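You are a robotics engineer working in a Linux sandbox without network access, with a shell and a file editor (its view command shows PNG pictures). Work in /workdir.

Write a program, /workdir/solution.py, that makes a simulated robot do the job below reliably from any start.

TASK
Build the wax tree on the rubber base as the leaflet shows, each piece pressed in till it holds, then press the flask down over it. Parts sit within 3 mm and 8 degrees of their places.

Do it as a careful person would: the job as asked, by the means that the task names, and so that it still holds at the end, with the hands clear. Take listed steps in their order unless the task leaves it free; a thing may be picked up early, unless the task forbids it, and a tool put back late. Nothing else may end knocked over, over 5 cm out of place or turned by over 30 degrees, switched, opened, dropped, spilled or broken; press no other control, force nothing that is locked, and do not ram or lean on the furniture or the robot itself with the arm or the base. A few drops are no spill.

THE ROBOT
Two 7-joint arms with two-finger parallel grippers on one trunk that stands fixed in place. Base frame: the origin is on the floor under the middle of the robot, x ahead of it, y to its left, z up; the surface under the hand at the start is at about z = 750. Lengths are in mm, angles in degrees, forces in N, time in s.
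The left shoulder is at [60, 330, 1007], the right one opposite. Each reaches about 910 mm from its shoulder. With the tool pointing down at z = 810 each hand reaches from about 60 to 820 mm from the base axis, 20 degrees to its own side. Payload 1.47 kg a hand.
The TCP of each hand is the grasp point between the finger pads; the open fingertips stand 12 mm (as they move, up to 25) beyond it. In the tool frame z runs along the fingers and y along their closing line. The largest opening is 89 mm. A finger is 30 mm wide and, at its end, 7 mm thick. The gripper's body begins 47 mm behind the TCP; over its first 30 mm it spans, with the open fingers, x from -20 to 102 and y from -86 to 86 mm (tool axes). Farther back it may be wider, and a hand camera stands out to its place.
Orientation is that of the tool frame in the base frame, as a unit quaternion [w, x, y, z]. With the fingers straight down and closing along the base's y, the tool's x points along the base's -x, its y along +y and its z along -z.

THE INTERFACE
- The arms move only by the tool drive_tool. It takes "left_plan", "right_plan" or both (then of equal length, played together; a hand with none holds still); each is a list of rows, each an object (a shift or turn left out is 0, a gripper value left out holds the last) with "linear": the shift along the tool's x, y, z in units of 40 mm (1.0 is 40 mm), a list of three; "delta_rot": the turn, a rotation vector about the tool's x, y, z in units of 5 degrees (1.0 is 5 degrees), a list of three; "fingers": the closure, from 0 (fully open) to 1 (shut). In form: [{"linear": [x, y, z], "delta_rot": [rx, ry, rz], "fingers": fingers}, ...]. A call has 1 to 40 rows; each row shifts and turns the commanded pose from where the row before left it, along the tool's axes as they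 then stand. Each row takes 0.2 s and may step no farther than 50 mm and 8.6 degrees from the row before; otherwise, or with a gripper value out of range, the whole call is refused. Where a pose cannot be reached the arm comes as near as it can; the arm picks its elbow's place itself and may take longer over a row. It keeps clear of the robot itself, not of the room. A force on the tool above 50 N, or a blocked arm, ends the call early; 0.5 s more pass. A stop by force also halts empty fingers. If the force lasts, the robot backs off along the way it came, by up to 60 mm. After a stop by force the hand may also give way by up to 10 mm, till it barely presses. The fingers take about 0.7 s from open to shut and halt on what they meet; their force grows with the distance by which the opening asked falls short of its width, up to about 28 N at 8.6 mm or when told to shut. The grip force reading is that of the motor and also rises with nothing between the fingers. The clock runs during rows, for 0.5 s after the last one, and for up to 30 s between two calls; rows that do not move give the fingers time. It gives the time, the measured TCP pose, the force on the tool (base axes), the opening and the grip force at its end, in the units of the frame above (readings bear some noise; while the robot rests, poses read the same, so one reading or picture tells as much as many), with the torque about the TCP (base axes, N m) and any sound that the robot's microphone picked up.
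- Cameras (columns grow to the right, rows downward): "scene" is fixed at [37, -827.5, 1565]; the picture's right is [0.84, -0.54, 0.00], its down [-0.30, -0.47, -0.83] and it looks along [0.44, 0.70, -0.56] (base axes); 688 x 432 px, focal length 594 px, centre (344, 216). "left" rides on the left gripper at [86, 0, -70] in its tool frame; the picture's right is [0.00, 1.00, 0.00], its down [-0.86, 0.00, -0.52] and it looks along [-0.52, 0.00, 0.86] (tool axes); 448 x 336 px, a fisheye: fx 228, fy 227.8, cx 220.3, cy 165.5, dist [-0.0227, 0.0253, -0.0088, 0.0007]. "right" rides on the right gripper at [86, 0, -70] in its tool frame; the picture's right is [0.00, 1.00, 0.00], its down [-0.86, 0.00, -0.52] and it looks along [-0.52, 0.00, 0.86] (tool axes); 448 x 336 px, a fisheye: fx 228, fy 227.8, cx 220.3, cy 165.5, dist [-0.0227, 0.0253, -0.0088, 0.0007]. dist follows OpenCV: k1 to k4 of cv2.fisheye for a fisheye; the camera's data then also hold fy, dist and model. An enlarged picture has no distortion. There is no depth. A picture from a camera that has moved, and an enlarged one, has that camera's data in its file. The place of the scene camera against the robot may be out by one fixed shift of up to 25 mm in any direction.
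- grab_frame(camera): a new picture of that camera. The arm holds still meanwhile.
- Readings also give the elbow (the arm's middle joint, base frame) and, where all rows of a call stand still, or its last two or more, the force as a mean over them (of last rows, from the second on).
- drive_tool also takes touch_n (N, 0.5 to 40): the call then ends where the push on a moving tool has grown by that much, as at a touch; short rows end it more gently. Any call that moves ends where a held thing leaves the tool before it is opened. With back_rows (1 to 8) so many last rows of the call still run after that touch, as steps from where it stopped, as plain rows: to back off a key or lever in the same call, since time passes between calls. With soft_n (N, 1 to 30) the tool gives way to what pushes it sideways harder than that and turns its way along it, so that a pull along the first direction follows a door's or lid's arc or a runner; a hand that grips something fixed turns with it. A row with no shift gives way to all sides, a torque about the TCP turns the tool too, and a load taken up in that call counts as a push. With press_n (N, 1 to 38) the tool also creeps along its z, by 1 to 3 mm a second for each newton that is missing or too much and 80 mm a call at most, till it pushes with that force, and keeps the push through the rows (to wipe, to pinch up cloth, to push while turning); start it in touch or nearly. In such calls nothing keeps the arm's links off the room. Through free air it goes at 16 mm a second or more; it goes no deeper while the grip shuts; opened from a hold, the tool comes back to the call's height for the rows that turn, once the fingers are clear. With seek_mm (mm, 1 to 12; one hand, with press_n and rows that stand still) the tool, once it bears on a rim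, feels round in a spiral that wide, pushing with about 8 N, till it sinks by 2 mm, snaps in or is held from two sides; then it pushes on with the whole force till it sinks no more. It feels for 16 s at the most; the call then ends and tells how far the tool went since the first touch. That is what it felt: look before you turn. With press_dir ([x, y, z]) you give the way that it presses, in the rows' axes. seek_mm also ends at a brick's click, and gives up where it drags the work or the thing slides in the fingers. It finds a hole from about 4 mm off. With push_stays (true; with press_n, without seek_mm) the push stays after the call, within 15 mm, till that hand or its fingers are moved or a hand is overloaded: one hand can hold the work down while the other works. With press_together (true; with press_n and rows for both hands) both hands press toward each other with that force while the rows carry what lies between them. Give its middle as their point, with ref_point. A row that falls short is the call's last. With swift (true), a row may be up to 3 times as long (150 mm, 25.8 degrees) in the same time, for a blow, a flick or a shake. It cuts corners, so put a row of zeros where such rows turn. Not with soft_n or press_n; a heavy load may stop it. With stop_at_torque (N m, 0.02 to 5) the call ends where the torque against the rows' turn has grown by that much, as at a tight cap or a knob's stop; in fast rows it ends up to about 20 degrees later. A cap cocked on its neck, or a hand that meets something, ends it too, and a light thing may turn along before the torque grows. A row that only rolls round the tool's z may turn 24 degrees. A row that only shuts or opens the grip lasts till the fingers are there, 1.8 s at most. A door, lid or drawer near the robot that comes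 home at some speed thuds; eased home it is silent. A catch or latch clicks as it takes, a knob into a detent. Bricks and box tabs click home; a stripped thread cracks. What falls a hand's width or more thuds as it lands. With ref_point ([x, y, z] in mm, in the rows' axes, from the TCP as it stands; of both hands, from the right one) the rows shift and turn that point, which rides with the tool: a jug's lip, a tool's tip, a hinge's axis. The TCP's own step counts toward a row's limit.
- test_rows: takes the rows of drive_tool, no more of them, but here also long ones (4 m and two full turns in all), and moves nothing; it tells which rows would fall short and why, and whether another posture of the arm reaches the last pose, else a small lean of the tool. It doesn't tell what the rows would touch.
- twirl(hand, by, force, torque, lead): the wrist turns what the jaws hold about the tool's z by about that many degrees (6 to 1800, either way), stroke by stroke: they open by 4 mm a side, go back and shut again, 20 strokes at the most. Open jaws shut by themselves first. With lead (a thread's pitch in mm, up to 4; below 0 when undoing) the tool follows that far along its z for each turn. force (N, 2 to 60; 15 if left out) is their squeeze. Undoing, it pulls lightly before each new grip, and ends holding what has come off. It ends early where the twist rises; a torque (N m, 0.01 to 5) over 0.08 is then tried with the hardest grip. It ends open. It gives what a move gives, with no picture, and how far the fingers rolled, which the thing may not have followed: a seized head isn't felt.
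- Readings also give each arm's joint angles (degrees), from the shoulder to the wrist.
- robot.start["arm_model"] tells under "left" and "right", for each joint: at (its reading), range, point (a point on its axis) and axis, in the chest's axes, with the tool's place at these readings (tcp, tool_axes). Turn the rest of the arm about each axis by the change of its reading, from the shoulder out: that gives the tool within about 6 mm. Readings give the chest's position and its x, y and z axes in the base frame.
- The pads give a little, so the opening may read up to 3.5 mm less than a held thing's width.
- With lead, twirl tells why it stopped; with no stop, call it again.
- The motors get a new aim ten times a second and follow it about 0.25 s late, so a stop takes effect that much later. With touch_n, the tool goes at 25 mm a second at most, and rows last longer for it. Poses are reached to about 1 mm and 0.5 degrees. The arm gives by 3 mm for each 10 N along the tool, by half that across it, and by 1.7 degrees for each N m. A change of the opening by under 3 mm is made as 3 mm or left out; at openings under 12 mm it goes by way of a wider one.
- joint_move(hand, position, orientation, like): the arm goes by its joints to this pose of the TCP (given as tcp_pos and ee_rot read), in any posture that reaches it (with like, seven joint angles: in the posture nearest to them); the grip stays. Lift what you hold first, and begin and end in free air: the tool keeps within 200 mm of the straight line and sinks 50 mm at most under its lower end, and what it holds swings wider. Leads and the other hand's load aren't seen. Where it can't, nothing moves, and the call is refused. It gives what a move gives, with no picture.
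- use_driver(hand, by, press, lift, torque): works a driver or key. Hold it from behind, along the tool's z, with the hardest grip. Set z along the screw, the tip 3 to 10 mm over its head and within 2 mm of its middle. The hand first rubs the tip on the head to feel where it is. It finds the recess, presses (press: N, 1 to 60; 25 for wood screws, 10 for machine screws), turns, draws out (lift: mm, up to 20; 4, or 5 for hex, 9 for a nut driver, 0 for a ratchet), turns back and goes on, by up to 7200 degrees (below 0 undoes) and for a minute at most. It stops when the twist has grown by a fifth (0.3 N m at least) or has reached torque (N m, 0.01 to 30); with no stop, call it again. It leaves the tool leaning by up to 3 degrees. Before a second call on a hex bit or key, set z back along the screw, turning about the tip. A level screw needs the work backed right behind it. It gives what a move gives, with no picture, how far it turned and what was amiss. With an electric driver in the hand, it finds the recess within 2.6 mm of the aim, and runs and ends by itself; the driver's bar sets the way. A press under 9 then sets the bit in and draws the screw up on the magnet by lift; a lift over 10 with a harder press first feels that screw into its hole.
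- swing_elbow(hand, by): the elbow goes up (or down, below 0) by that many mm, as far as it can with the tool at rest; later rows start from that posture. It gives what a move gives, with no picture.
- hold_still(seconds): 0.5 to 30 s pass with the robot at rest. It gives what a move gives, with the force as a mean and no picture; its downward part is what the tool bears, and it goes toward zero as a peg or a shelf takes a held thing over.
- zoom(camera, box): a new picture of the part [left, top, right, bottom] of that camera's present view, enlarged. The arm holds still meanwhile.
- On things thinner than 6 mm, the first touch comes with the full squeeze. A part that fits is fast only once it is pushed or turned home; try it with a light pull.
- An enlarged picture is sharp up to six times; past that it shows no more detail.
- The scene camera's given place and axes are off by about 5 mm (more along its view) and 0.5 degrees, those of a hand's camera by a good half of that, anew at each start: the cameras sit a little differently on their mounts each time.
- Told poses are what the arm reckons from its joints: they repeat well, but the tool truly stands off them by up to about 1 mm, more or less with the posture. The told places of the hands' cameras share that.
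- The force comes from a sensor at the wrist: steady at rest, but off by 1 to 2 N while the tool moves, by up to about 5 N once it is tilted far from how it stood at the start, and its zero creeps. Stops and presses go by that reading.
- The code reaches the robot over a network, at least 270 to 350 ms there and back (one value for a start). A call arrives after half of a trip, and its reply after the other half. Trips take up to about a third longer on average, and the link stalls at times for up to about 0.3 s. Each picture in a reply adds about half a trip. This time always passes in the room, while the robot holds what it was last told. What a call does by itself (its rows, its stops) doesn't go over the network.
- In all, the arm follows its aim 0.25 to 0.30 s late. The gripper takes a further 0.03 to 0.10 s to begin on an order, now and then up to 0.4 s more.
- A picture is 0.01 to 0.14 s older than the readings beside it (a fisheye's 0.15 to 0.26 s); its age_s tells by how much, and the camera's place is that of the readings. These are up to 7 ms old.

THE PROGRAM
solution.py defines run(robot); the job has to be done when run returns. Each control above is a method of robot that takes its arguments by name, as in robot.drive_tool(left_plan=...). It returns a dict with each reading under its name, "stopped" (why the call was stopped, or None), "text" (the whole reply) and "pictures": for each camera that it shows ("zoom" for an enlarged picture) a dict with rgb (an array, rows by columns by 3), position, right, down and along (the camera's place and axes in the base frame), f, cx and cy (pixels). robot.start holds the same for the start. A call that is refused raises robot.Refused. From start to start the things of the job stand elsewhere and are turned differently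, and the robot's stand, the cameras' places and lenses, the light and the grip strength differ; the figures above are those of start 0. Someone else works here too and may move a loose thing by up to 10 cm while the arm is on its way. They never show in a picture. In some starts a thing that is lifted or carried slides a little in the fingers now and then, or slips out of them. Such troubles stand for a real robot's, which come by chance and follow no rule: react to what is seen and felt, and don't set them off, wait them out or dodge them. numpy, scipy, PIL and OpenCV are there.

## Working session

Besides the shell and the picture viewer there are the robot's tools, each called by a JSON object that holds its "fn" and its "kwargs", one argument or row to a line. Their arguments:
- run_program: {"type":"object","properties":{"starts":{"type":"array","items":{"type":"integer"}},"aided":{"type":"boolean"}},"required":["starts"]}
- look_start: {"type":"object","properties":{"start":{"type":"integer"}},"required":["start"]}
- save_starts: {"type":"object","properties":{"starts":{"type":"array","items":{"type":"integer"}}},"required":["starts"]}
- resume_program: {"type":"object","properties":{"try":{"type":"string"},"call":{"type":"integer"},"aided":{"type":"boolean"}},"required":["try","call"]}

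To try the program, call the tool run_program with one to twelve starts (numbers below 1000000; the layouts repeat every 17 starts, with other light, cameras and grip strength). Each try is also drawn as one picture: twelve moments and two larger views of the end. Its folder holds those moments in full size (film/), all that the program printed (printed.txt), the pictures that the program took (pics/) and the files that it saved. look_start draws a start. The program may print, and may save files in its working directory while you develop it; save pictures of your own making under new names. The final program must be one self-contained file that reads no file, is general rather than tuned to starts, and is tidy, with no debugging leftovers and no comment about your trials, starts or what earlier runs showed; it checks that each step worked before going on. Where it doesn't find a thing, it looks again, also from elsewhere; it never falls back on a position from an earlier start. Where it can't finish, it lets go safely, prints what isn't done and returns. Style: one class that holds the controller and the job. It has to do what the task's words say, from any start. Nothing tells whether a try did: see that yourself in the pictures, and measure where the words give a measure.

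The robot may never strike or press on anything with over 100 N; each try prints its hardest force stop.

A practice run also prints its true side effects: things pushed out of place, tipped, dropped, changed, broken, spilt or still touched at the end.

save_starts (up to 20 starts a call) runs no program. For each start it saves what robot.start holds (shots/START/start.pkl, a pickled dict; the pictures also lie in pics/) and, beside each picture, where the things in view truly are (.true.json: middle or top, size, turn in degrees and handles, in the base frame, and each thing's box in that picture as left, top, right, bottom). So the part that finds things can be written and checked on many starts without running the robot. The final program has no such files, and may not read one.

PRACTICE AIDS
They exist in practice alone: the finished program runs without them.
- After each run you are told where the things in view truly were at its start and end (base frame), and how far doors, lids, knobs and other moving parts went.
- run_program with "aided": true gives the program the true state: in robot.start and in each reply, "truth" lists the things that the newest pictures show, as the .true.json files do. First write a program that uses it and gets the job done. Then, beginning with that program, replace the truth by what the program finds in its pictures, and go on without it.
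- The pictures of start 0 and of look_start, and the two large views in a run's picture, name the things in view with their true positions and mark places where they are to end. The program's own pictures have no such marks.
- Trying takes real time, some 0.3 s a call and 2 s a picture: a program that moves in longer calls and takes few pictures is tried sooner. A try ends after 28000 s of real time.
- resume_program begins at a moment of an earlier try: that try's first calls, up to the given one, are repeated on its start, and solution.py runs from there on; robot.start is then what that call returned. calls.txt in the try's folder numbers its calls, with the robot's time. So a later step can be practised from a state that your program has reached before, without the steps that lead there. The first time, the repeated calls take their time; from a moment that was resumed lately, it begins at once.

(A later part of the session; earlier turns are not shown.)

{"fn": "run_program", "kwargs": {
  "starts": [111,112,113,114,115,116,117,118,119,120,121,122]
}}

```text
start 111: the program ran to its end; ended at 2305 s after 1102 calls; force stops 0; side effects: none; picture: runs/066_start111/film.png
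truly, at the start (base frame, mm): rubber sprue base middle [594.0, 126.0, 762.0], turned -174.0 degrees; wax stem middle [562.0, 439.0, 756.0], turned 41.0 degrees; red wax tier middle [484.0, 392.0, 778.0], turned -76.0 degrees; wax band middle [435.0, 24.0, 772.0], turned -90.0 degrees; wax band middle [475.0, -24.0, 772.0], turned -90.0 degrees; wax band middle [515.0, 24.0, 772.0], turned -90.0 degrees; wax band middle [555.0, -24.0, 772.0], turned -90.0 degrees; wax band middle [595.0, 24.0, 772.0], turned -90.0 degrees; yellow wax tier middle [369.0, 254.0, 773.0], turned 136.0 degrees; wax signet middle [431.0, 112.0, 753.0], turned 8.0 degrees; wax signet middle [498.0, 209.0, 753.0], turned -9.0 degrees; wax signet middle [708.0, 164.0, 753.0], turned 55.0 degrees; wax signet middle [411.0, 177.0, 753.0], turned 18.0 degrees; wax signet middle [712.0, -22.0, 753.0], turned 155.0 degrees; wax dome middle [500.0, -224.0, 754.0], turned 80.0 degrees; perforated flask middle [489.0, -117.0, 794.0], turned -112.0 degrees
truly, at the end (base frame, mm): rubber sprue base middle [600.0, 126.0, 762.0], turned -174.0 degrees; wax stem middle [600.0, 126.0, 778.0], turned 72.0 degrees; red wax tier middle [603.0, 126.0, 816.0], turned -91.0 degrees; wax band middle [609.0, 151.0, 811.0], turned -88.0 degrees; wax band middle [578.0, 142.0, 811.0], turned -89.0 degrees; wax band middle [627.0, 125.0, 811.0], turned -92.0 degrees; wax band middle [578.0, 110.0, 811.0], turned -92.0 degrees; wax band middle [608.0, 100.0, 811.0], turned 87.0 degrees; yellow wax tier middle [598.0, 124.0, 857.0], turned 125.0 degrees; wax signet middle [627.0, 125.0, 859.0], turned 90.0 degrees; wax signet middle [609.0, 151.0, 859.0], turned 91.0 degrees; wax signet middle [608.0, 100.0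, 859.0], turned 90.0 degrees; wax signet middle [579.0, 142.0, 859.0], turned 90.0 degrees; wax signet middle [578.0, 110.0, 859.0], turned 88.0 degrees; wax dome middle [600.0, 126.0, 890.0], turned 90.0 degrees; perforated flask middle [600.0, 126.0, 833.0], turned -178.0 degrees
The tree is built and the flask is pressed down over it.

start 112: the program ran to its end; ended at 2082 s after 1019 calls; force stops 0; side effects: none; picture: runs/066_start112/film.png
truly, at the start (base frame, mm): rubber sprue base middle [717.0, 85.0, 762.0], turned -90.0 degrees; wax stem middle [679.0, 208.0, 756.0], turned 143.0 degrees; red wax tier middle [537.0, 385.0, 784.0], turned -81.0 degrees; wax band middle [584.0, -31.0, 772.0], turned -83.0 degrees; wax band middle [630.0, -74.0, 772.0], turned -83.0 degrees; wax band middle [664.0, -22.0, 772.0], turned -83.0 degrees; wax band middle [709.0, -65.0, 772.0], turned -83.0 degrees; wax band middle [743.0, -12.0, 772.0], turned -83.0 degrees; yellow wax tier middle [746.0, 351.0, 782.0], turned -121.0 degrees; wax signet middle [767.0, 198.0, 753.0], turned 47.0 degrees; wax signet middle [742.0, -129.0, 753.0], turned 97.0 degrees; wax signet middle [805.0, -293.0, 753.0], turned 98.0 degrees; wax signet middle [596.0, 188.0, 753.0], turned -139.0 degrees; wax signet middle [510.0, -161.0, 753.0], turned 73.0 degrees; wax dome middle [831.0, 75.0, 754.0], turned 177.0 degrees; perforated flask middle [637.0, -248.0, 794.0], turned -125.0 degrees
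truly, at the end (base frame, mm): 
The tree is built and the flask is pressed down over it.

start 113: the program ran to its end; ended at 1782 s after 898 calls; force stops 0; side effects: none; picture: runs/066_start113/film.png
truly, at the start (base frame, mm): rubber sprue base middle [564.0, 230.0, 762.0], turned -82.0 degrees; wax stem middle [313.0, 459.0, 756.0], turned 10.0 degrees; red wax tier middle [324.0, 191.0, 778.0], turned -166.0 degrees; wax band middle [385.0, 74.0, 772.0], turned -90.0 degrees; wax band middle [425.0, 26.0, 772.0], turned -90.0 degrees; wax band middle [465.0, 74.0, 772.0], turned -90.0 degrees; wax band middle [505.0, 26.0, 772.0], turned -90.0 degrees; wax band middle [545.0, 74.0, 772.0], turned -90.0 degrees; yellow wax tier middle [406.0, 145.0, 773.0], turned -7.0 degrees; wax signet middle [308.0, 58.0, 753.0], turned -153.0 degrees; wax signet middle [529.0, -36.0, 753.0], turned 12.0 degrees; wax signet middle [367.0, -97.0, 753.0], turned 2.0 degrees; wax signet middle [451.0, 231.0, 753.0], turned -169.0 degrees; wax signet middle [446.0, -101.0, 753.0], turned 161.0 degrees; wax dome middle [603.0, 118.0, 754.0], turned 156.0 degrees; perforated flask middle [626.0, -149.0, 794.0], turned -81.0 degrees
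truly, at the end (base frame, mm): rubber sprue base middle [568.0, 229.0, 762.0], turned -81.0 degrees; wax stem middle [568.0, 229.0, 778.0], turned -134.0 degrees; red wax tier middle [566.0, 228.0, 816.0], turned 125.0 degrees; wax band middle [546.0, 213.0, 811.0], turned -92.0 degrees; wax band middle [546.0, 245.0, 811.0], turned -90.0 degrees; wax band middle [595.0, 229.0, 811.0], turned 89.0 degrees; wax band middle [576.0, 203.0, 811.0], turned 88.0 degrees; wax band middle [577.0, 255.0, 811.0], turned -89.0 degrees; yellow wax tier middle [566.0, 231.0, 857.0], turned 53.0 degrees; wax signet middle [576.0, 203.0, 859.0], turned -92.0 degrees; wax signet middle [576.0, 255.0, 859.0], turned 90.0 degrees; wax signet middle [546.0, 213.0, 859.0], turned 89.0 degrees; wax signet middle [595.0, 229.0, 859.0], turned 90.0 degrees; wax signet middle [546.0, 245.0, 859.0], turned 90.0 degrees; wax dome middle [568.0, 229.0, 890.0], turned -91.0 degrees; perforated flask middle [568.0, 229.0, 833.0], turned -178.0 degrees
The tree is built and the flask is pressed down over it.

start 114: the program ran to its end; ended at 2092 s after 1046 calls; force stops 0; side effects: none; picture: runs/066_start114/film.png
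truly, at the start (base frame, mm): rubber sprue base middle [623.0, 89.0, 762.0], turned -28.0 degrees; wax stem middle [492.0, 370.0, 756.0], turned -167.0 degrees; red wax tier middle [582.0, 210.0, 786.0], turned -160.0 degrees; wax band middle [435.0, -26.0, 772.0], turned -90.0 degrees; wax band middle [475.0, -74.0, 772.0], turned -90.0 degrees; wax band middle [515.0, -26.0, 772.0], turned -90.0 degrees; wax band middle [555.0, -74.0, 772.0], turned -90.0 degrees; wax band middle [595.0, -26.0, 772.0], turned -90.0 degrees; yellow wax tier middle [383.0, 338.0, 773.0], turned -109.0 degrees; wax signet middle [465.0, 106.0, 753.0], turned 44.0 degrees; wax signet middle [381.0, 172.0, 753.0], turned 12.0 degrees; wax signet middle [492.0, 51.0, 753.0], turned 96.0 degrees; wax signet middle [471.0, -147.0, 753.0], turned -94.0 degrees; wax signet middle [390.0, 60.0, 753.0], turned -93.0 degrees; wax dome middle [395.0, 120.0, 754.0], turned 176.0 degrees; perforated flask middle [659.0, -226.0, 794.0], turned -128.0 degrees
truly, at the end (base frame, mm): 
The tree is built and the flask is pressed down over it.

start 115: the program ran to its end; ended at 1827 s after 903 calls; force stops 0; side effects: none; picture: runs/066_start115/film.png
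truly, at the start (base frame, mm): rubber sprue base middle [655.0, 221.0, 762.0], turned 94.0 degrees; wax stem middle [684.0, 131.0, 756.0], turned 131.0 degrees; red wax tier middle [623.0, 387.0, 792.0], turned -10.0 degrees; wax band middle [535.0, 74.0, 772.0], turned -90.0 degrees; wax band middle [575.0, 26.0, 772.0], turned -90.0 degrees; wax band middle [615.0, 74.0, 772.0], turned -90.0 degrees; wax band middle [655.0, 26.0, 772.0], turned -90.0 degrees; wax band middle [695.0, 74.0, 772.0], turned -90.0 degrees; yellow wax tier middle [739.0, 353.0, 780.0], turned 55.0 degrees; wax signet middle [556.0, 175.0, 753.0], turned 124.0 degrees; wax signet middle [702.0, -142.0, 753.0], turned 1.0 degrees; wax signet middle [702.0, -47.0, 753.0], turned 170.0 degrees; wax signet middle [748.0, 201.0, 753.0], turned 84.0 degrees; wax signet middle [469.0, 117.0, 753.0], turned 120.0 degrees; wax dome middle [501.0, 233.0, 754.0], turned 6.0 degrees; perforated flask middle [545.0, -95.0, 794.0], turned 33.0 degrees
truly, at the end (base frame, mm): rubber sprue base middle [662.0, 221.0, 762.0], turned 92.0 degrees; wax stem middle [662.0, 221.0, 778.0], turned 82.0 degrees; red wax tier middle [663.0, 223.0, 816.0], turned -22.0 degrees; wax band middle [689.0, 219.0, 811.0], turned 86.0 degrees; wax band middle [672.0, 246.0, 811.0], turned -92.0 degrees; wax band middle [668.0, 195.0, 811.0], turned -97.0 degrees; wax band middle [641.0, 238.0, 811.0], turned -94.0 degrees; wax band middle [639.0, 207.0, 811.0], turned -98.0 degrees; yellow wax tier middle [660.0, 222.0, 857.0], turned 50.0 degrees; wax signet middle [672.0, 246.0, 859.0], turned 88.0 degrees; wax signet middle [639.0, 207.0, 859.0], turned 85.0 degrees; wax signet middle [668.0, 195.0, 859.0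], turned -93.0 degrees; wax signet middle [641.0, 238.0, 859.0], turned 88.0 degrees; wax signet middle [689.0, 219.0, 859.0], turned -95.0 degrees; wax dome middle [662.0, 221.0, 890.0], turned 85.0 degrees; perforated flask middle [662.0, 221.0, 833.0], turned 174.0 degrees
The tree is built and the flask is pressed down over it.

start 116: the program ran to its end; ended at 1869 s after 901 calls; force stops 0; side effects: none; picture: runs/066_start116/film.png
truly, at the start (base frame, mm): rubber sprue base middle [648.0, 147.0, 762.0], turned -90.0 degrees; wax stem middle [734.0, 234.0, 756.0], turned 75.0 degrees; red wax tier middle [631.0, 419.0, 785.0], turned -75.0 degrees; wax band middle [480.0, 53.0, 772.0], turned -91.0 degrees; wax band middle [519.0, 4.0, 772.0], turned -91.0 degrees; wax band middle [560.0, 51.0, 772.0], turned -91.0 degrees; wax band middle [599.0, 3.0, 772.0], turned -91.0 degrees; wax band middle [640.0, 50.0, 772.0], turned -91.0 degrees; yellow wax tier middle [479.0, 178.0, 773.0], turned 131.0 degrees; wax signet middle [407.0, 14.0, 753.0], turned 65.0 degrees; wax signet middle [399.0, 137.0, 753.0], turned 81.0 degrees; wax signet middle [708.0, -105.0, 753.0], turned 169.0 degrees; wax signet middle [552.0, -95.0, 755.0], turned 140.0 degrees; wax signet middle [646.0, -76.0, 753.0], turned 57.0 degrees; wax dome middle [683.0, 286.0, 754.0], turned -65.0 degrees; perforated flask middle [503.0, -168.0, 794.0], turned 141.0 degrees
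truly, at the end (base frame, mm): 
The tree is built and the flask is pressed down over it.

start 117: the program ran to its end; ended at 2020 s after 947 calls; force stops 0; side effects: none; picture: runs/066_start117/film.png
truly, at the start (base frame, mm): rubber sprue base middle [377.0, 83.0, 762.0], turned -158.0 degrees; wax stem middle [662.0, 105.0, 756.0], turned 82.0 degrees; red wax tier middle [504.0, 150.0, 778.0], turned -93.0 degrees; wax band middle [353.0, -25.0, 772.0], turned -90.0 degrees; wax band middle [393.0, -73.0, 772.0], turned -90.0 degrees; wax band middle [433.0, -25.0, 772.0], turned -90.0 degrees; wax band middle [473.0, -73.0, 772.0], turned -90.0 degrees; wax band middle [513.0, -25.0, 772.0], turned -90.0 degrees; yellow wax tier middle [310.0, 267.0, 773.0], turned -31.0 degrees; wax signet middle [376.0, -188.0, 753.0], turned 30.0 degrees; wax signet middle [514.0, 64.0, 753.0], turned -56.0 degrees; wax signet middle [461.0, -178.0, 753.0], turned 86.0 degrees; wax signet middle [603.0, 178.0, 753.0], turned 108.0 degrees; wax dome middle [642.0, 245.0, 754.0], turned 89.0 degrees; perforated flask middle [605.0, -233.0, 794.0], turned 24.0 degrees; tier board middle [458.0, 261.0, 760.0], turned -91.0 degrees
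truly, at the end (base frame, mm): 
truly, parts that move: white order box left back ear turns from 90 (shut) to 0 (open) degrees: 0 at the start, 0 to 0 on the way, 0 at the end; white order box lid flap turns from 90 (shut) to 0 (open) degrees: 0 at the start, 0 to 0 on the way, 0 at the end
The tree is built and the flask is pressed down over it.

start 118: the program ran to its end; ended at 1677 s after 864 calls; force stops 0; side effects: none; picture: runs/066_start118/film.png
truly, at the start (base frame, mm): rubber sprue base middle [602.0, 124.0, 762.0], turned -171.0 degrees; wax stem middle [417.0, 192.0, 756.0], turned 114.0 degrees; red wax tier middle [555.0, 377.0, 784.0], turned 114.0 degrees; wax band middle [485.0, -26.0, 772.0], turned -90.0 degrees; wax band middle [525.0, -74.0, 772.0], turned -90.0 degrees; wax band middle [565.0, -26.0, 772.0], turned -90.0 degrees; wax band middle [605.0, -74.0, 772.0], turned -90.0 degrees; wax band middle [645.0, -26.0, 772.0], turned -90.0 degrees; yellow wax tier middle [594.0, 230.0, 781.0], turned -168.0 degrees; wax signet middle [450.0, -141.0, 753.0], turned 166.0 degrees; wax signet middle [423.0, 101.0, 753.0], turned 4.0 degrees; wax signet middle [420.0, 0.0, 753.0], turned -20.0 degrees; wax signet middle [494.0, 81.0, 753.0], turned -21.0 degrees; wax signet middle [478.0, 204.0, 753.0], turned 92.0 degrees; wax dome middle [573.0, -137.0, 754.0], turned -165.0 degrees; perforated flask middle [694.0, -229.0, 794.0], turned 30.0 degrees
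truly, at the end (base frame, mm): 
The tree is built and the flask is pressed down over it.

start 119: the program ran to its end; ended at 2072 s after 975 calls; force stops 0; side effects: none; picture: runs/066_start119/film.png
truly, at the start (base frame, mm): rubber sprue base middle [449.0, 167.0, 762.0], turned -129.0 degrees; wax stem middle [558.0, 143.0, 756.0], turned -123.0 degrees; red wax tier middle [628.0, 395.0, 792.0], turned -129.0 degrees; wax band middle [435.0, 24.0, 772.0], turned -90.0 degrees; wax band middle [475.0, -24.0, 772.0], turned -90.0 degrees; wax band middle [515.0, 24.0, 772.0], turned -90.0 degrees; wax band middle [555.0, -24.0, 772.0], turned -90.0 degrees; wax band middle [595.0, 24.0, 772.0], turned -90.0 degrees; yellow wax tier middle [668.0, 202.0, 773.0], turned -43.0 degrees; wax signet middle [691.0, 111.0, 753.0], turned -30.0 degrees; wax signet middle [378.0, 341.0, 753.0], turned 105.0 degrees; wax signet middle [695.0, 44.0, 753.0], turned 95.0 degrees; wax signet middle [397.0, -51.0, 753.0], turned -148.0 degrees; wax signet middle [577.0, 215.0, 753.0], turned 152.0 degrees; wax dome middle [511.0, -55.0, 754.0], turned -112.0 degrees; perforated flask middle [614.0, -151.0, 794.0], turned 53.0 degrees
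truly, at the end (base frame, mm): 
The tree is built and the flask is pressed down over it.

start 120: the program ran to its end; ended at 1897 s after 898 calls; force stops 0; side effects: none; picture: runs/066_start120/film.png
truly, at the start (base frame, mm): rubber sprue base middle [613.0, 169.0, 762.0], turned -175.0 degrees; wax stem middle [457.0, 143.0, 756.0], turned 16.0 degrees; red wax tier middle [544.0, 441.0, 785.0], turned -12.0 degrees; wax band middle [485.0, 24.0, 772.0], turned -90.0 degrees; wax band middle [525.0, -24.0, 772.0], turned -90.0 degrees; wax band middle [565.0, 24.0, 772.0], turned -90.0 degrees; wax band middle [605.0, -24.0, 772.0], turned -90.0 degrees; wax band middle [645.0, 24.0, 772.0], turned -90.0 degrees; yellow wax tier middle [691.0, 422.0, 773.0], turned -85.0 degrees; wax signet middle [542.0, -68.0, 753.0], turned 125.0 degrees; wax signet middle [420.0, 0.0, 753.0], turned 148.0 degrees; wax signet middle [622.0, 81.0, 753.0], turned -172.0 degrees; wax signet middle [501.0, -143.0, 753.0], turned -3.0 degrees; wax signet middle [595.0, -178.0, 753.0], turned 14.0 degrees; wax dome middle [510.0, 146.0, 754.0], turned -5.0 degrees; perforated flask middle [674.0, -183.0, 794.0], turned -179.0 degrees
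truly, at the end (base frame, mm): rubber sprue base middle [621.0, 166.0, 762.0], turned -173.0 degrees; wax stem middle [621.0, 166.0, 778.0], turned -75.0 degrees; red wax tier middle [622.0, 168.0, 816.0], turned -19.0 degrees; wax band middle [630.0, 191.0, 811.0], turned -87.0 degrees; wax band middle [629.0, 140.0, 811.0], turned -92.0 degrees; wax band middle [648.0, 166.0, 811.0], turned 90.0 degrees; wax band middle [599.0, 182.0, 811.0], turned 92.0 degrees; wax band middle [599.0, 150.0, 811.0], turned 86.0 degrees; yellow wax tier middle [624.0, 166.0, 857.0], turned -91.0 degrees; wax signet middle [629.0, 140.0, 859.0], turned 88.0 degrees; wax signet middle [648.0, 166.0, 859.0], turned -92.0 degrees; wax signet middle [630.0, 191.0, 859.0], turned 88.0 degrees; wax signet middle [599.0, 182.0, 859.0], turned 90.0 degrees; wax signet middle [599.0, 150.0, 859.0], turned 87.0 degrees; wax dome middle [621.0, 166.0, 890.0], turned 89.0 degrees; perforated flask middle [621.0, 166.0, 833.0], turned -178.0 degrees
The tree is built and the flask is pressed down over it.

start 121: the program ran to its end; ended at 2484 s after 1069 calls; force stops 0; side effects: none; picture: runs/066_start121/film.png
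truly, at the start (base frame, mm): rubber sprue base middle [749.0, 255.0, 762.0], turned 171.0 degrees; wax stem middle [608.0, 224.0, 756.0], turned -63.0 degrees; red wax tier middle [565.0, 505.0, 778.0], turned -116.0 degrees; wax band middle [535.0, 124.0, 772.0], turned -90.0 degrees; wax band middle [575.0, 76.0, 772.0], turned -90.0 degrees; wax band middle [615.0, 124.0, 772.0], turned -90.0 degrees; wax band middle [655.0, 76.0, 772.0], turned -90.0 degrees; wax band middle [695.0, 124.0, 772.0], turned -90.0 degrees; yellow wax tier middle [621.0, 399.0, 787.0], turned 151.0 degrees; wax signet middle [613.0, -10.0, 753.0], turned -133.0 degrees; wax signet middle [538.0, 268.0, 753.0], turned 53.0 degrees; wax signet middle [486.0, 72.0, 753.0], turned 125.0 degrees; wax signet middle [493.0, -12.0, 753.0], turned -159.0 degrees; wax signet middle [563.0, 200.0, 753.0], turned 164.0 degrees; wax dome middle [552.0, -29.0, 754.0], turned 12.0 degrees; perforated flask middle [819.0, -90.0, 794.0], turned -133.0 degrees
truly, at the end (base frame, mm): rubber sprue base middle [754.0, 254.0, 762.0], turned 172.0 degrees; wax stem middle [754.0, 254.0, 778.0], turned 118.0 degrees; red wax tier middle [756.0, 252.0, 816.0], turned -131.0 degrees; wax band middle [777.0, 267.0, 811.0], turned -59.0 degrees; wax band middle [748.0, 280.0, 811.0], turned -58.0 degrees; wax band middle [774.0, 236.0, 811.0], turned -59.0 degrees; wax band middle [727.0, 256.0, 811.0], turned 121.0 degrees; wax band middle [743.0, 229.0, 811.0], turned -63.0 degrees; yellow wax tier middle [756.0, 252.0, 857.0], turned -131.0 degrees; wax signet middle [613.0, -10.0, 753.0], turned -133.0 degrees; wax signet middle [538.0, 268.0, 753.0], turned 53.0 degrees; wax signet middle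 [777.0, 268.0, 859.0], turned -58.0 degrees; wax signet middle [748.0, 280.0, 860.0], turned 37.0 degrees; wax signet middle [563.0, 200.0, 753.0], turned 164.0 degrees; wax dome middle [552.0, -29.0, 754.0], turned 12.0 degrees; perforated flask middle [819.0, -90.0, 794.0], turned -133.0 degrees
Not done; still to be put in: signet, signet, signet, signet, dome, flask

start 122: the program ran to its end; ended at 1858 s after 918 calls; force stops 0; side effects: none; picture: runs/066_start122/film.png
truly, at the start (base frame, mm): rubber sprue base middle [655.0, 166.0, 762.0], turned -7.0 degrees; wax stem middle [627.0, 263.0, 756.0], turned -87.0 degrees; red wax tier middle [456.0, 454.0, 778.0], turned -132.0 degrees; wax band middle [435.0, 74.0, 772.0], turned -90.0 degrees; wax band middle [475.0, 26.0, 772.0], turned -90.0 degrees; wax band middle [515.0, 74.0, 772.0], turned -90.0 degrees; wax band middle [555.0, 26.0, 772.0], turned -90.0 degrees; wax band middle [595.0, 74.0, 772.0], turned -90.0 degrees; yellow wax tier middle [475.0, 275.0, 773.0], turned -91.0 degrees; wax signet middle [380.0, -58.0, 753.0], turned 74.0 degrees; wax signet middle [699.0, -199.0, 753.0], turned 83.0 degrees; wax signet middle [384.0, 187.0, 753.0], turned -139.0 degrees; wax signet middle [515.0, -27.0, 753.0], turned 111.0 degrees; wax signet middle [672.0, 0.0, 753.0], turned -35.0 degrees; wax dome middle [694.0, 316.0, 754.0], turned 32.0 degrees; perforated flask middle [633.0, -89.0, 794.0], turned 146.0 degrees
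truly, at the end (base frame, mm): rubber sprue base middle [662.0, 163.0, 762.0], turned -5.0 degrees; wax stem middle [662.0, 163.0, 778.0], turned 97.0 degrees; red wax tier middle [663.0, 160.0, 816.0], turned -160.0 degrees; wax band middle [670.0, 189.0, 811.0], turned 94.0 degrees; wax band middle [672.0, 137.0, 811.0], turned 92.0 degrees; wax band middle [689.0, 164.0, 811.0], turned -87.0 degrees; wax band middle [640.0, 178.0, 811.0], turned 93.0 degrees; wax band middle [641.0, 146.0, 811.0], turned -90.0 degrees; yellow wax tier middle [665.0, 163.0, 857.0], turned -87.0 degrees; wax signet middle [672.0, 138.0, 859.0], turned 92.0 degrees; wax signet middle [641.0, 146.0, 859.0], turned 91.0 degrees; wax signet middle [670.0, 189.0, 859.0], turned 95.0 degrees; wax signet middle [689.0, 164.0, 859.0], turned -88.0 degrees; wax signet middle [640.0, 178.0, 859.0], turned 94.0 degrees; wax dome middle [662.0, 163.0, 890.0], turned 93.0 degrees; perforated flask middle [662.0, 163.0, 833.0], turned -56.0 degrees
The tree is built and the flask is pressed down over it.
```

```bash
cd /workdir && cat far_out.txt; ls runs/066_start121 runs/066_start121/film; ls runs/066_start121/pics | wc -l; head -c 600 runs/066_start121/calls.txt; echo; tail -n 5 runs/066_start121/calls.txt | cut -c1-300; python3 -c "
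from PIL import Image
print(Image.open('runs/066_start121/film.png').size)"
```

```text
S0 st-[525 213]:sL re|[706 457]:hL ba|[349  49]:hL ye|[707 290]:hL si-[356 417]:sL do-[443 -97]:sL fl-[ 675 -192]:tLhL wall 584 37s
S1 st-[397 181]:sL re|[603 516]:sL ba|[717  81]:hL ye|[746 488]:hL si-[ 580 -263]:tRsL do-[421 171]:sL fl-[ 661 -268]:tRtLtLtLtLtLtLLOOP wall 586 70s
S2 st-[656 288]:tLsL re|[528 578]:sL ba|[794 135]:sL ye|[599 495]:hL si-[474 332]:sL do-[ 556 -111]:sL fl-[ 847 -177]:tRhL wall 638 121s
S3 re|[393 505]:hL ba|[359 111]:hL ye|[388 296]:hL si-[ 730 -285]:sR do-[705 397]:tLsL fl-[ 727 -113]:tLtLtLtLtLtLtLLOOP wall 638 364s
S4 st-[340 176]:tRsL re|[424 299]:hL ba|[ 552 -196]:hL ye|[726 432]:xxxFAIL si-[ 492 -355]:sR do-[ 538 -261]:tRsL fl-[ 714 -312]:tLhL wall 488 68s
S5 st-[609 247]:sL re|[754 460]:hL ba|[736  -1]:hL ye|[408 217]:hL si-[ 685 -268]:sR do-[443 147]:sL fl-[ 596 -230]:tLhL wall 588 60s
S6 st-[ 518 -235]:sL re|[661 404]:hL ba|[775  14]:sL ye|[481 350]:hL si-[ 569 -384]:sR do-[777 123]:tLsL fl-[ 789 -156]:tLtLtLtLtLtLtLLOOP wall 538 128s
S7 st-[433 565]:tLsL re|[627 509]:hL ba|[332  89]:hL ye|[350 247]:hL do-[ 535 -207]:sR fl-[ 360 -165]:tLhL wall 638 47s
S8 st-[432 277]:sL re|[563 435]:sL ba|[ 621 -142]:hL ye|[679 344]:hL si-[ 619 -373]:sR do-[423 198]:sL fl-[ 521 -350]:tLtLtLtLtLtLtLLOOP wall 534 143s
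S9 st-[628 482]:sL re|[538 448]:hL ba|[358 -13]:hL ye|[388 325]:hL si-[716 235]:tLsL do-[ 530 -296]:sR fl-[ 428 -182]:tLhL wall 588 90s
S10 re|[474 461]:sL ba|[834   8]:sL ye|[830 353]:hL si-[ 879 -300]:tRsL do-[879   9]:xxxFAIL fl-[ 601 -316]:tLhL wall 536 313s
S11 st-[338 536]:sL ba|[330  -3]:hL ye|[366 214]:hL si-[ 349 -167]:sL do-[636 186]:xxxFAIL fl-[ 601 -245]:tRtLtLtLtLtLtLLOOP wall 638 320s
S12 st-[515 460]:tLsL re|[664 250]:hL ba|[ 410 -124]:hL ye|[424 423]:hL si-[ 465 -237]:sR do-[376 207]:sL fl-[ 721 -299]:tLhL wall 536 120s
S13 st-[774 119]:tLsL re|[646 482]:hL ba|[787  37]:sL ye|[803 382]:hL si-[ 786 -131]:tRsL do-[501 303]:sL fl-[ 512 -189]:tLhL wall 634 189s
S14 st-[734 333]:sL re|[648 494]:sL ba|[738  46]:hL ye|[400 182]:hL si-[ 782 -131]:tRsL do-[759 283]:sL fl-[ 448 -222]:tRtLtLtLtLtLtLLOOP wall 584 367s
S15 st-[750 110]:xxxFAIL re|[415 173]:hL si-[ 365 -275]:sL do-[665 318]:tLsL fl-[ 547 -305]:tLhL wall 536 122s
S16 st-[402 273]:sL re|[585 458]:sL ba|[ 615 -143]:hL si-[ 462 -222]:sR do-[ 535 -213]:sL fl-[ 682 -315]:tLhL wall 538 69s
runs/066_start121:
calls.txt
film
film.png
pics
printed.txt
solution.py

runs/066_start121/film:
00_0s.png
01_47s.png
02_131s.png
03_220s.png
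04_342s.png
05_526s.png
06_854s.png
07_1054s.png
08_1327s.png
09_1637s.png
10_2040s.png
11_2484s.png
530
1 1.1 s swing_elbow
2 4.8 s joint_move
3 6.5 s drive_tool
4 11.2 s joint_move
5 12.7 s drive_tool
6 13.2 s zoom
7 15.3 s drive_tool
8 15.7 s zoom
9 18.0 s drive_tool
10 18.4 s zoom
11 20.2 s drive_tool
12 22.4 s joint_move
13 24.0 s drive_tool
14 25.2 s drive_tool
15 25.6 s zoom
16 28.3 s joint_move
17 29.8 s drive_tool
18 31.6 s drive_tool
19 34.5 s joint_move
20 36.1 s drive_tool
21 36.4 s zoom
22 38.5 s drive_tool
23 38.9 s zoom
24 41.3 s drive_tool
25 41.8 s zoom
26 43.7 s drive_tool
27 45.7 s joint_move
28 47.3 s drive_tool
29 48.4 s drive_tool
30 48.8 s zoom
31 51.5 s joint_move
32 53.0 
1065 2449.5 s drive_tool
1066 2449.9 s zoom
1067 2479.7 s drive_tool
1068 2482.2 s joint_move
1069 2483.8 s drive_tool
(1280, 1000)
```

View /workdir/runs/066_start121/film.png

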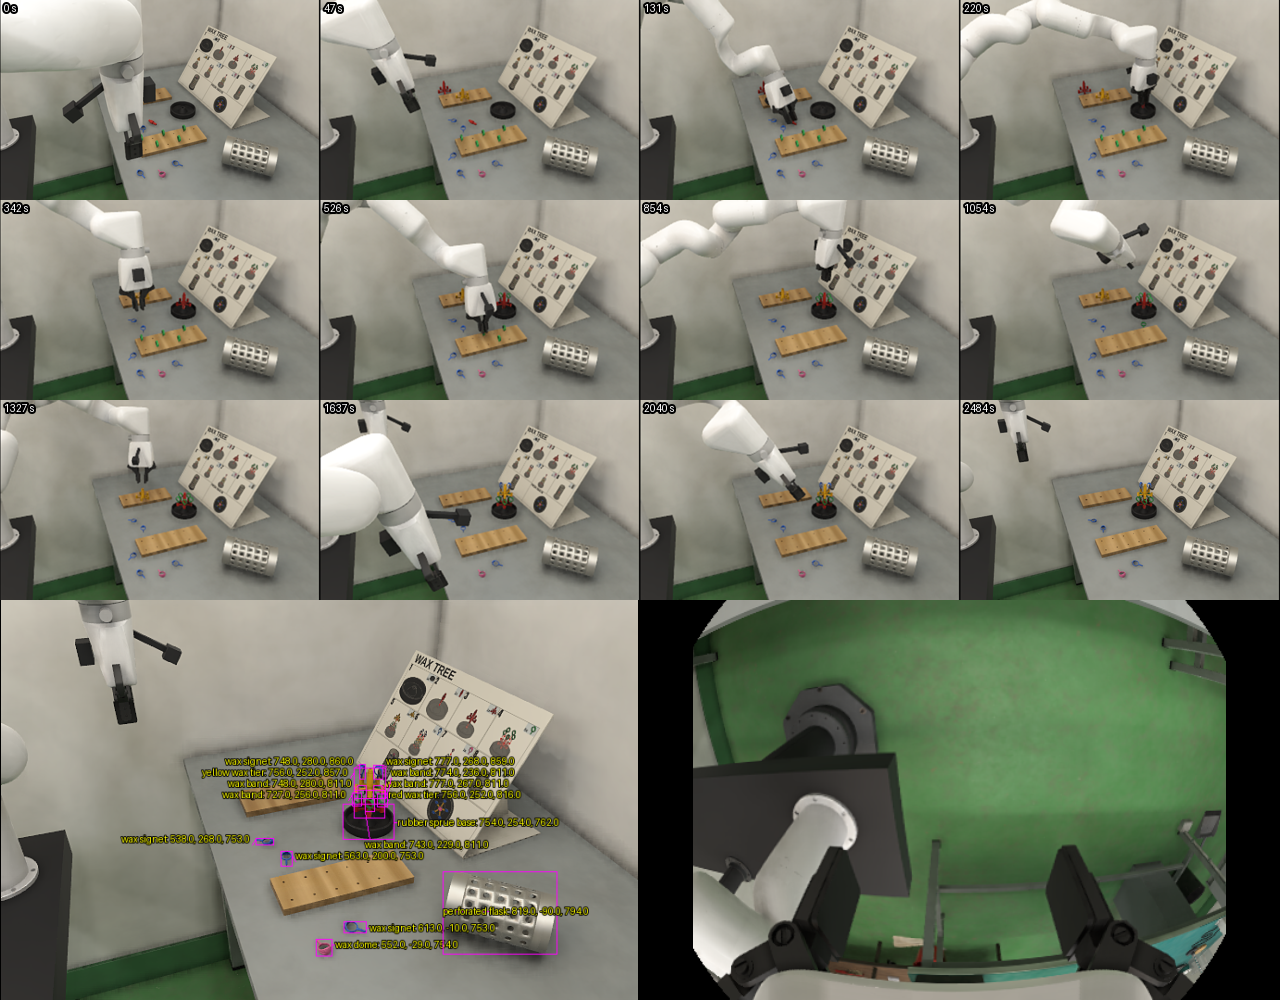

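```bash
cd /workdir && python3 - <<'EOF'
import cv2, numpy as np, glob
ims=[]
for n in (112,114,116,117,118,119):
    f=sorted(glob.glob(f'runs/066_start{n}/film/*'))[-1]
    im=cv2.imread(f); print(n,f,im.shape)
    im=cv2.resize(im,(640,400),interpolation=cv2.INTER_AREA); cv2.putText(im,str(n),(10,390),0,1,(0,0,255),2); ims.append(im)
cv2.imwrite('v/m.jpg',np.vstack([np.hstack(ims[i:i+2]) for i in (0,2,4)]))
EOF
ls runs/066_start112/pics | tail -n 8; awk '$2>1500' runs/066_start121/calls.txt | awk '{printf "%s:%d%s ", $1,$2,substr($4,1,1)}' | fold -w 200
```

```text
112 runs/066_start112/film/11_2082s.png (400, 640, 3)
114 runs/066_start114/film/11_2092s.png (400, 640, 3)
116 runs/066_start116/film/11_1869s.png (400, 640, 3)
117 runs/066_start117/film/11_2020s.png (400, 640, 3)
118 runs/066_start118/film/11_1677s.png (400, 640, 3)
119 runs/066_start119/film/11_2072s.png (400, 640, 3)
983_zoom.json
983_zoom.png
990_zoom.json
990_zoom.png
992_zoom.json
992_zoom.png
999_zoom.json
999_zoom.png
680:1500z 681:1502d 682:1504d 683:1507d 684:1510d 685:1513d 686:1515d 687:1515z 688:1518d 689:1520j 690:1522d 691:1524d 692:1524z 693:1533d 694:1539j 695:1540d 696:1542d 697:1546d 698:1547z 699:1550d 
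700:1550z 701:1553d 702:1555d 703:1556d 704:1559d 705:1559z 706:1562d 707:1566j 708:1570j 709:1570z 710:1573d 711:1576d 712:1581j 713:1583d 714:1583z 715:1584z 716:1587d 717:1588z 718:1588z 719:1593d 
720:1593z 721:1594z 722:1598d 723:1602d 724:1602z 725:1603z 726:1605d 727:1607d 728:1608z 729:1612d 730:1616j 731:1618d 732:1620d 733:1623j 734:1624d 735:1628j 736:1629d 737:1630d 738:1631z 739:1633d 
740:1634j 741:1636d 742:1637d 743:1637z 744:1641j 745:1642d 746:1645j 747:1647d 748:1649d 749:1649z 750:1651d 751:1653j 752:1655d 753:1656d 754:1656z 755:1660j 756:1661d 757:1662d 758:1663z 759:1665j 
760:1667d 761:1668d 762:1668z 763:1700d 764:1703j 765:1704d 766:1707j 767:1709d 768:1710d 769:1710z 770:1712j 771:1714d 772:1715d 773:1715z 774:1719j 775:1720d 776:1723j 777:1725d 778:1726d 779:1726z 
780:1728j 781:1730d 782:1731d 783:1731z 784:1735j 785:1736d 786:1737d 787:1738z 788:1740j 789:1742d 790:1743d 791:1743z 792:1776j 793:1778d 794:1781j 795:1782d 796:1783d 797:1784z 798:1786d 799:1788j 
800:1789d 801:1791d 802:1791z 803:1793d 804:1796j 805:1797d 806:1800j 807:1802d 808:1803d 809:1803z 810:1805d 811:1808j 812:1809d 813:1810d 814:1811z 815:1812d 816:1815j 817:1817d 818:1818d 819:1819z 
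820:1820d 821:1823j 822:1824d 823:1826d 824:1826z 825:1858d 826:1860j 827:1862d 828:1865j 829:1866d 830:1867d 831:1868z 832:1870d 833:1872j 834:1873d 835:1874d 836:1875z 837:1878j 838:1879d 839:1882j 
840:1884d 841:1885d 842:1885z 843:1887d 844:1890j 845:1891d 846:1892d 847:1893z 848:1896j 849:1898d 850:1899d 851:1899z 852:1902j 853:1903d 854:1904d 855:1905z 856:1936d 857:1938j 858:1940d 859:1943j 
860:1944d 861:1946d 862:1946z 863:1948j 864:1950d 865:1951d 866:1951z 867:1954j 868:1956d 869:1959j 870:1960d 871:1961d 872:1962z 873:1964j 874:1965d 875:1966d 876:1967z 877:1970j 878:1972d 879:1973d 
880:1973z 881:1976j 882:1977d 883:1978d 884:1979z 885:2010j 886:2012d 887:2015j 888:2017d 889:2018d 890:2019z 891:2020d 892:2022j 893:2024d 894:2025d 895:2025z 896:2030j 897:2031d 898:2034j 899:2036d 
900:2037d 901:2037z 902:2039d 903:2041j 904:2043d 905:2044d 906:2044z 907:2048j 908:2049d 909:2050d 910:2051z 911:2053j 912:2055d 913:2056d 914:2056z 915:2086d 916:2089j 917:2090d 918:2094j 919:2095d 
920:2096d 921:2097z 922:2099j 923:2101d 924:2102d 925:2102z 926:2105j 927:2107d 928:2110j 929:2111d 930:2112d 931:2113z 932:2115j 933:2116d 934:2117d 935:2118z 936:2121j 937:2123d 938:2124d 939:2124z 
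940:2127j 941:2128d 942:2130d 943:2130z 944:2163j 945:2164d 946:2167j 947:2169d 948:2170d 949:2171z 950:2173j 951:2174d 952:2175d 953:2176z 954:2179j 955:2181d 956:2184j 957:2185d 958:2186d 959:2187z 
960:2189j 961:2191d 962:2192d 963:2192z 964:2196j 965:2197d 966:2198d 967:2199z 968:2201j 969:2203d 970:2204d 971:2204z 972:2237j 973:2239d 974:2242j 975:2243d 976:2245d 977:2245z 978:2247d 979:2249j 
980:2250d 981:2252d 982:2252z 983:2254d 984:2258j 985:2259d 986:2262j 987:2264d 988:2265d 989:2265z 990:2267d 991:2269j 992:2271d 993:2272d 994:2273z 995:2274d 996:2278j 997:2279d 998:2280d 999:2281z 
1000:2282d 1001:2285j 1002:2286d 1003:2287d 1004:2288z 1005:2320d 1006:2322j 1007:2323d 1008:2327j 1009:2329d 1010:2330d 1011:2331z 1012:2332d 1013:2335j 1014:2337d 1015:2338d 1016:2338z 1017:2341j 10
18:2343d 1019:2346j 1020:2347d 1021:2349d 1022:2349z 1023:2351d 1024:2353j 1025:2355d 1026:2356d 1027:2356z 1028:2359j 1029:2361d 1030:2362d 1031:2363z 1032:2365j 1033:2367d 1034:2368d 1035:2368z 1036
:2400d 1037:2403j 1038:2404d 1039:2408j 1040:2409d 1041:2410d 1042:2411z 1043:2413d 1044:2415j 1045:2416d 1046:2417d 1047:2418z 1048:2422j 1049:2424d 1050:2427j 1051:2428d 1052:2430d 1053:2430z 1054:2
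432d 1055:2434j 1056:2436d 1057:2437d 1058:2437z 1059:2441j 1060:2442d 1061:2443d 1062:2444z 1063:2446j 1064:2448d 1065:2449d 1066:2449z 1067:2479d 1068:2482j 1069:2483d 
```

View /workdir/v/m.jpg

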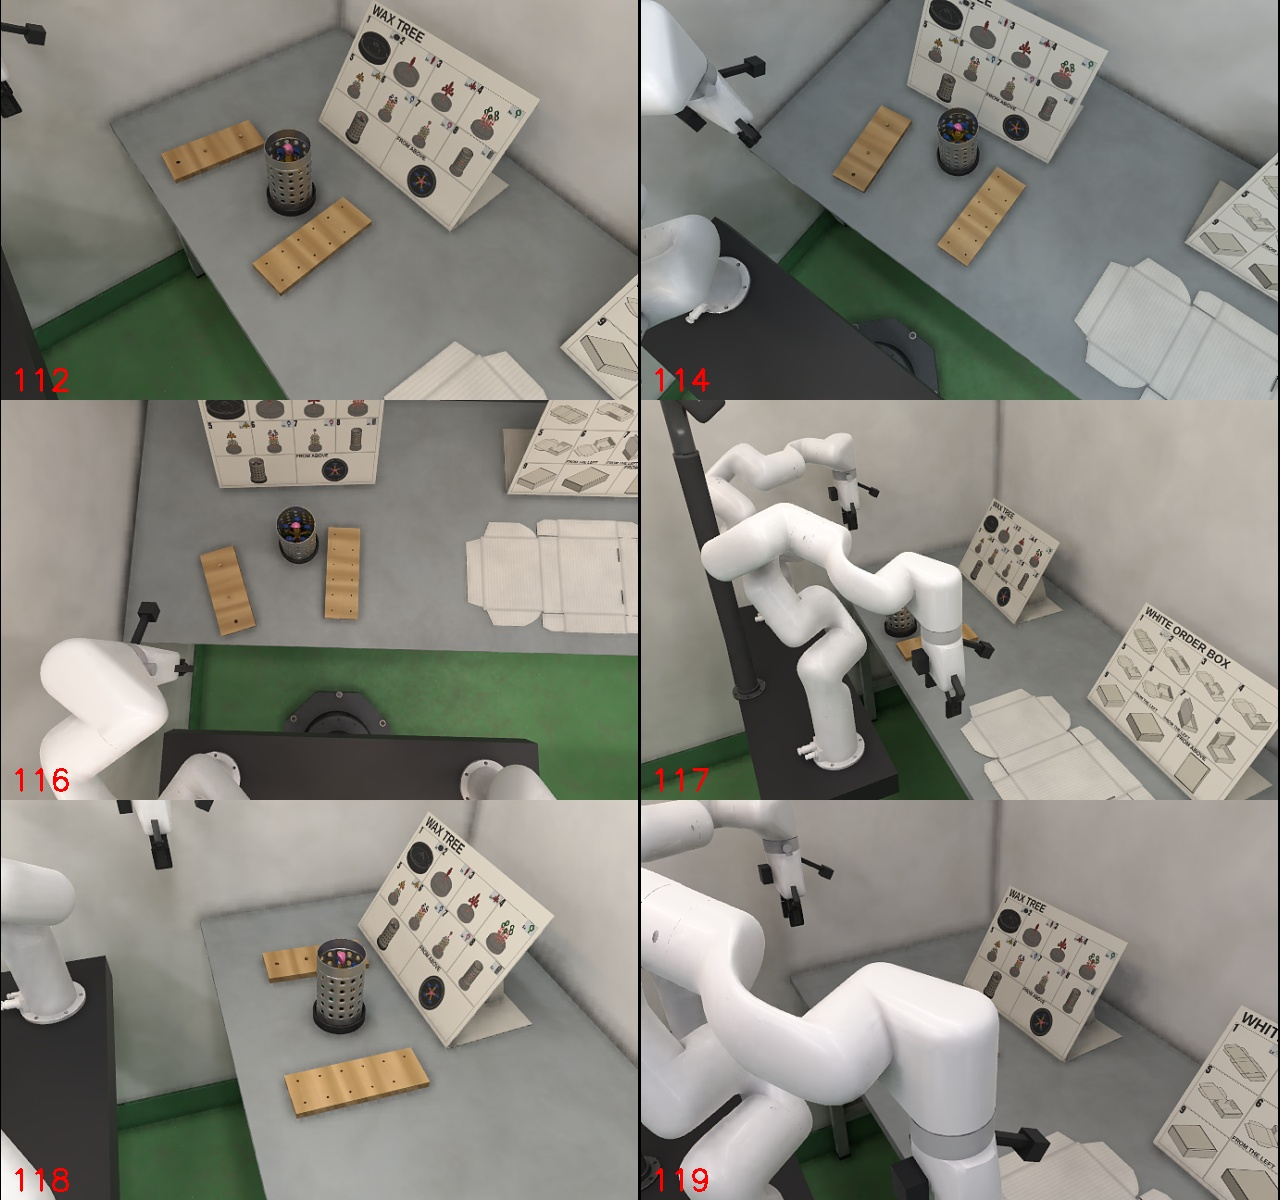

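```bash
cd /workdir && python3 - <<'EOF'
import cv2, numpy as np, glob, os
rows=[]
for n in (112,114,116,117,118,119):
    fs=sorted(glob.glob(f'runs/066_start{n}/pics/*_zoom.png'),key=lambda f:int(os.path.basename(f).split('_')[0]))
    print(n,[os.path.basename(f).split('_')[0] for f in fs[-34:]])
    ims=[]
    for f in [fs[i] for i in (-30,-26,-22,-18,-14,-1)]:
        im=cv2.resize(cv2.imread(f),(260,220),interpolation=cv2.INTER_AREA); cv2.putText(im,'%d:%s'%(n,os.path.basename(f)[:4]),(4,214),0,.5,(0,0,255),1); ims.append(im)
    rows.append(np.hstack(ims))
cv2.imwrite('v/m.jpg',np.vstack(rows))
EOF
cat src/e4_handle.py | sed -n 1,60p >/dev/null; cat dev/harness.py | head -70
```

```text
112 ['929', '931', '936', '942', '952', '958', '960', '965', '970', '973', '975', '977', '980', '983', '990', '992', '999', '1006', '1014', '1016', '1020', '1027', '1037', '1045', '1047', '1051', '1054', '1056', '1058', '1060', '1062', '1064', '1067', '1081']
114 ['963', '965', '973', '978', '984', '986', '991', '995', '998', '1000', '1002', '1005', '1008', '1015', '1017', '1024', '1030', '1038', '1040', '1044', '1055', '1066', '1071', '1073', '1077', '1080', '1082', '1084', '1086', '1088', '1090', '1092', '1095', '1109']
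116 ['807', '809', '817', '822', '828', '830', '835', '839', '842', '844', '846', '849', '853', '859', '861', '868', '875', '888', '897', '899', '903', '908', '919', '926', '928', '932', '935', '937', '939', '941', '943', '945', '948', '961']
117 ['884', '889', '890', '892', '893', '895', '896', '898', '899', '902', '903', '906', '915', '917', '925', '931', '939', '941', '945', '952', '962', '969', '971', '975', '978', '980', '982', '984', '986', '988', '990', '992', '995', '1008']
118 ['767', '774', '776', '784', '790', '798', '800', '805', '809', '812', '815', '817', '820', '823', '829', '831', '838', '844', '852', '855', '859', '866', '876', '883', '885', '890', '896', '898', '900', '902', '904', '906', '909', '922']
119 ['876', '883', '888', '905', '912', '914', '919', '923', '926', '928', '930', '933', '936', '942', '945', '952', '959', '967', '969', '973', '983', '993', '999', '1001', '1005', '1008', '1010', '1012', '1014', '1016', '1018', '1020', '1023', '1037']


import time, pickle, traceback, sys
np.set_printoptions(precision=1, suppress=True, linewidth=170)
LOG = open('log.txt', 'w'); LOG2 = open('log2.txt', 'w')
STATE = Record(t=0, n=0, truth=[], pics=0, save=True, calls=0, depth=0, force={})
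def say(*a):
    print('[%d %.0f]' % (STATE.calls, STATE.t) + ' ' * STATE.depth, *a, file=LOG); LOG.flush()
def overlay_save(view, placed, tag, back=0):
    k = 2
    im = cv2.resize(view.rgb[:, :, ::-1].copy(), None, fx=k, fy=k, interpolation=cv2.INTER_CUBIC)
    for o in (outlines(view, placed) if placed else []):
        if len(o[0]):
            for u, v in project(view, o[0])[0]: cv2.circle(im, (int((u + .5) * k), int((v + .5) * k)), 1, (255, 255, 0), -1)
    cv2.putText(im, tag, (130, 28), 0, .9, (0, 255, 255), 2)
    cv2.imwrite('o%04d.jpg' % (STATE.calls + back), im, [1, 85])
def watch(robot):
    for name in ('drive_tool', 'joint_move', 'zoom', 'grab_frame', 'hold_still', 'swing_elbow'):
        def wrap(f, name=name):
            def g(**k):
                try: r = f(**k)
                except robot.Refused as e:
                    say('!! REFUSED', name, str(e)[:300]); raise
                STATE.calls += 1; STATE.splits = 0; STATE.t = r.get('time_s', STATE.t); STATE.last = r; STATE.force.update({h: np.array(r[h + '_contact_force']) for h in ('left', 'right') if h + '_contact_force' in r})
                print(STATE.calls, name, *['%s %s o%s F%s M%s E%s J%s' % (h[0], r[h + '_tcp_pos'], r[h + '_opening'], r[h + '_contact_force'], r[h + '_moment'], np.int32(r[h + '_elbow']), np.int32(r[h + '_joint angles'])) for h in ('left', 'right') if h + '_tcp_pos' in r and (h + '_plan' in k or k.get('hand') == h)], k.get('press_n', ''), file=LOG2, flush=True)
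                if r.get('truth'): STATE.truth = r['truth']
                if r.get('stopped'):
                    s = r['stopped']; say(*(('touch', s[11:17]) if 'as much as was asked' in s else ('!! stopped', name, s[:160])))
                if k.get('seek_mm'): say('SEEK', r['text'][:r['text'].find('time_s')][-300:].replace('\n', ' '))
                for line in r.get('text', '').split('\n'):
                    if 'sound' in line.lower() or 'heard' in line.lower(): say(line[:200], k.get('press_n', ''), [(x, r[x]) for x in r if 'hear' in x or 'sound' in x])
                return r
            return g
        setattr(robot, name, wrap(getattr(robot, name)))
def describe(t):
    return '%s %s tilt %.0f s%.2f m%.2f' % (t.kind, middle(t), angle_between(t.pose[:3, 2], Z), t.score, t.match)
_make_view = make_view
def make_view(picture, *a):
    v = _make_view(picture, *a); v.rgb = picture['rgb']; return v
_fit = fit
def fit(bodies, views, reaches=(3, 2, 1.2, 0.7, 0.5)):
    who = sys._getframe(1).f_code.co_name
    if who == 'fit_tree': who = sys._getframe(2).f_code.co_name
    before = [b.pose for b in bodies]
    _fit(bodies, views, reaches)
    if who == 'note_grip': LOG2.write('guess m%.2f s%.0f %s' % (bodies[0].match, bodies[0].support, (difference(before[0], bodies[0].pose).reshape(2, 3) @ bodies[0].axes).ravel()) + '\n')
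    elif who not in ('recognise', 'calibrate', 'search_tree', 'find_base') and any(b.doubt.any() for b in bodies):
        if STATE.save:
            for k, v in enumerate(views): overlay_save(v, [(s, b.pose @ p) for b in bodies for s, p in b.parts], who, k + 1 - len(views))
        say('fit', who, *['| m%.2f n%d s%.0f %s' % (b.match, b.count, b.support, ' '.join('%.1f' % x for x in (difference(p, b.pose).reshape(2, 3) @ b.axes).ravel())) for b, p in zip(bodies, before) if b.doubt.any()])
def trace(b, *names):
    for name in names:
        def wrap(f, name=name):
            def g(*a, **k):
                t = time.time(); STATE.depth += 1
                try: r = f(*a, **k)
                except Exception:
                    say('!! ERROR', traceback.format_exc()[-400:]); raise
                finally: STATE.depth -= 1
                h = [x for x in a if any(x is y for y in b.hands)] or [x.hand for x in a if hasattr(x, 'hand')]
                extra = '%s %s o%.1f F%s' % (h[0].name[0], h[0].pose[:3, 3], h[0].opening, STATE.force.get(h[0].name)) if h else ''
                if h and h[0].load and b.tree and name in ('lower', 'press', 'sits'):
                    extra += ' tip%s' % (inverse(b.tree.pose) @ h[0].pose @ h[0].load.grip)[:3, 3]
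                if name == 'watch': w = b.other(a[0]); extra = '%s eye %s' % (w.station, (w.pose @ CAMERA)[:3, 3] - (a[1] @ a[0].load.grip)[:3, 3])
                if name == 'survey': extra = 'missing %d wall %.0f front %.0f' % (len(b.wanted()) - len(b.things), b.wall, b.front)
                if name == 'locate' and r: extra = describe(r)
                if name.startswith('press') and not b.snapped: extra += ' !! no snap'
                if name == 'route':
                    extra = a[0].kind + ('' if r is None else ' drag %s %s' % (r.hand.name, r.way) if r.aim == 'drag' else ' %s %s %s %s z%s take%s put%s' % (r.aim, r.seat, r.choose.__name__, r.hand.name, (r.goal @ inverse(a[0].pose) @ r.grasp.tool)[:3, 2], np.int32(r.taking), np.int32(r.putting)))
                say(name, '!! False' if r is not None and not isinstance(r, Record) and not r and name not in ('lower', 'twist') else r if isinstance(r, (bool, np.bool_, str, type(None))) else '', extra, '(%.0fs)' % (time.time() - t))
```

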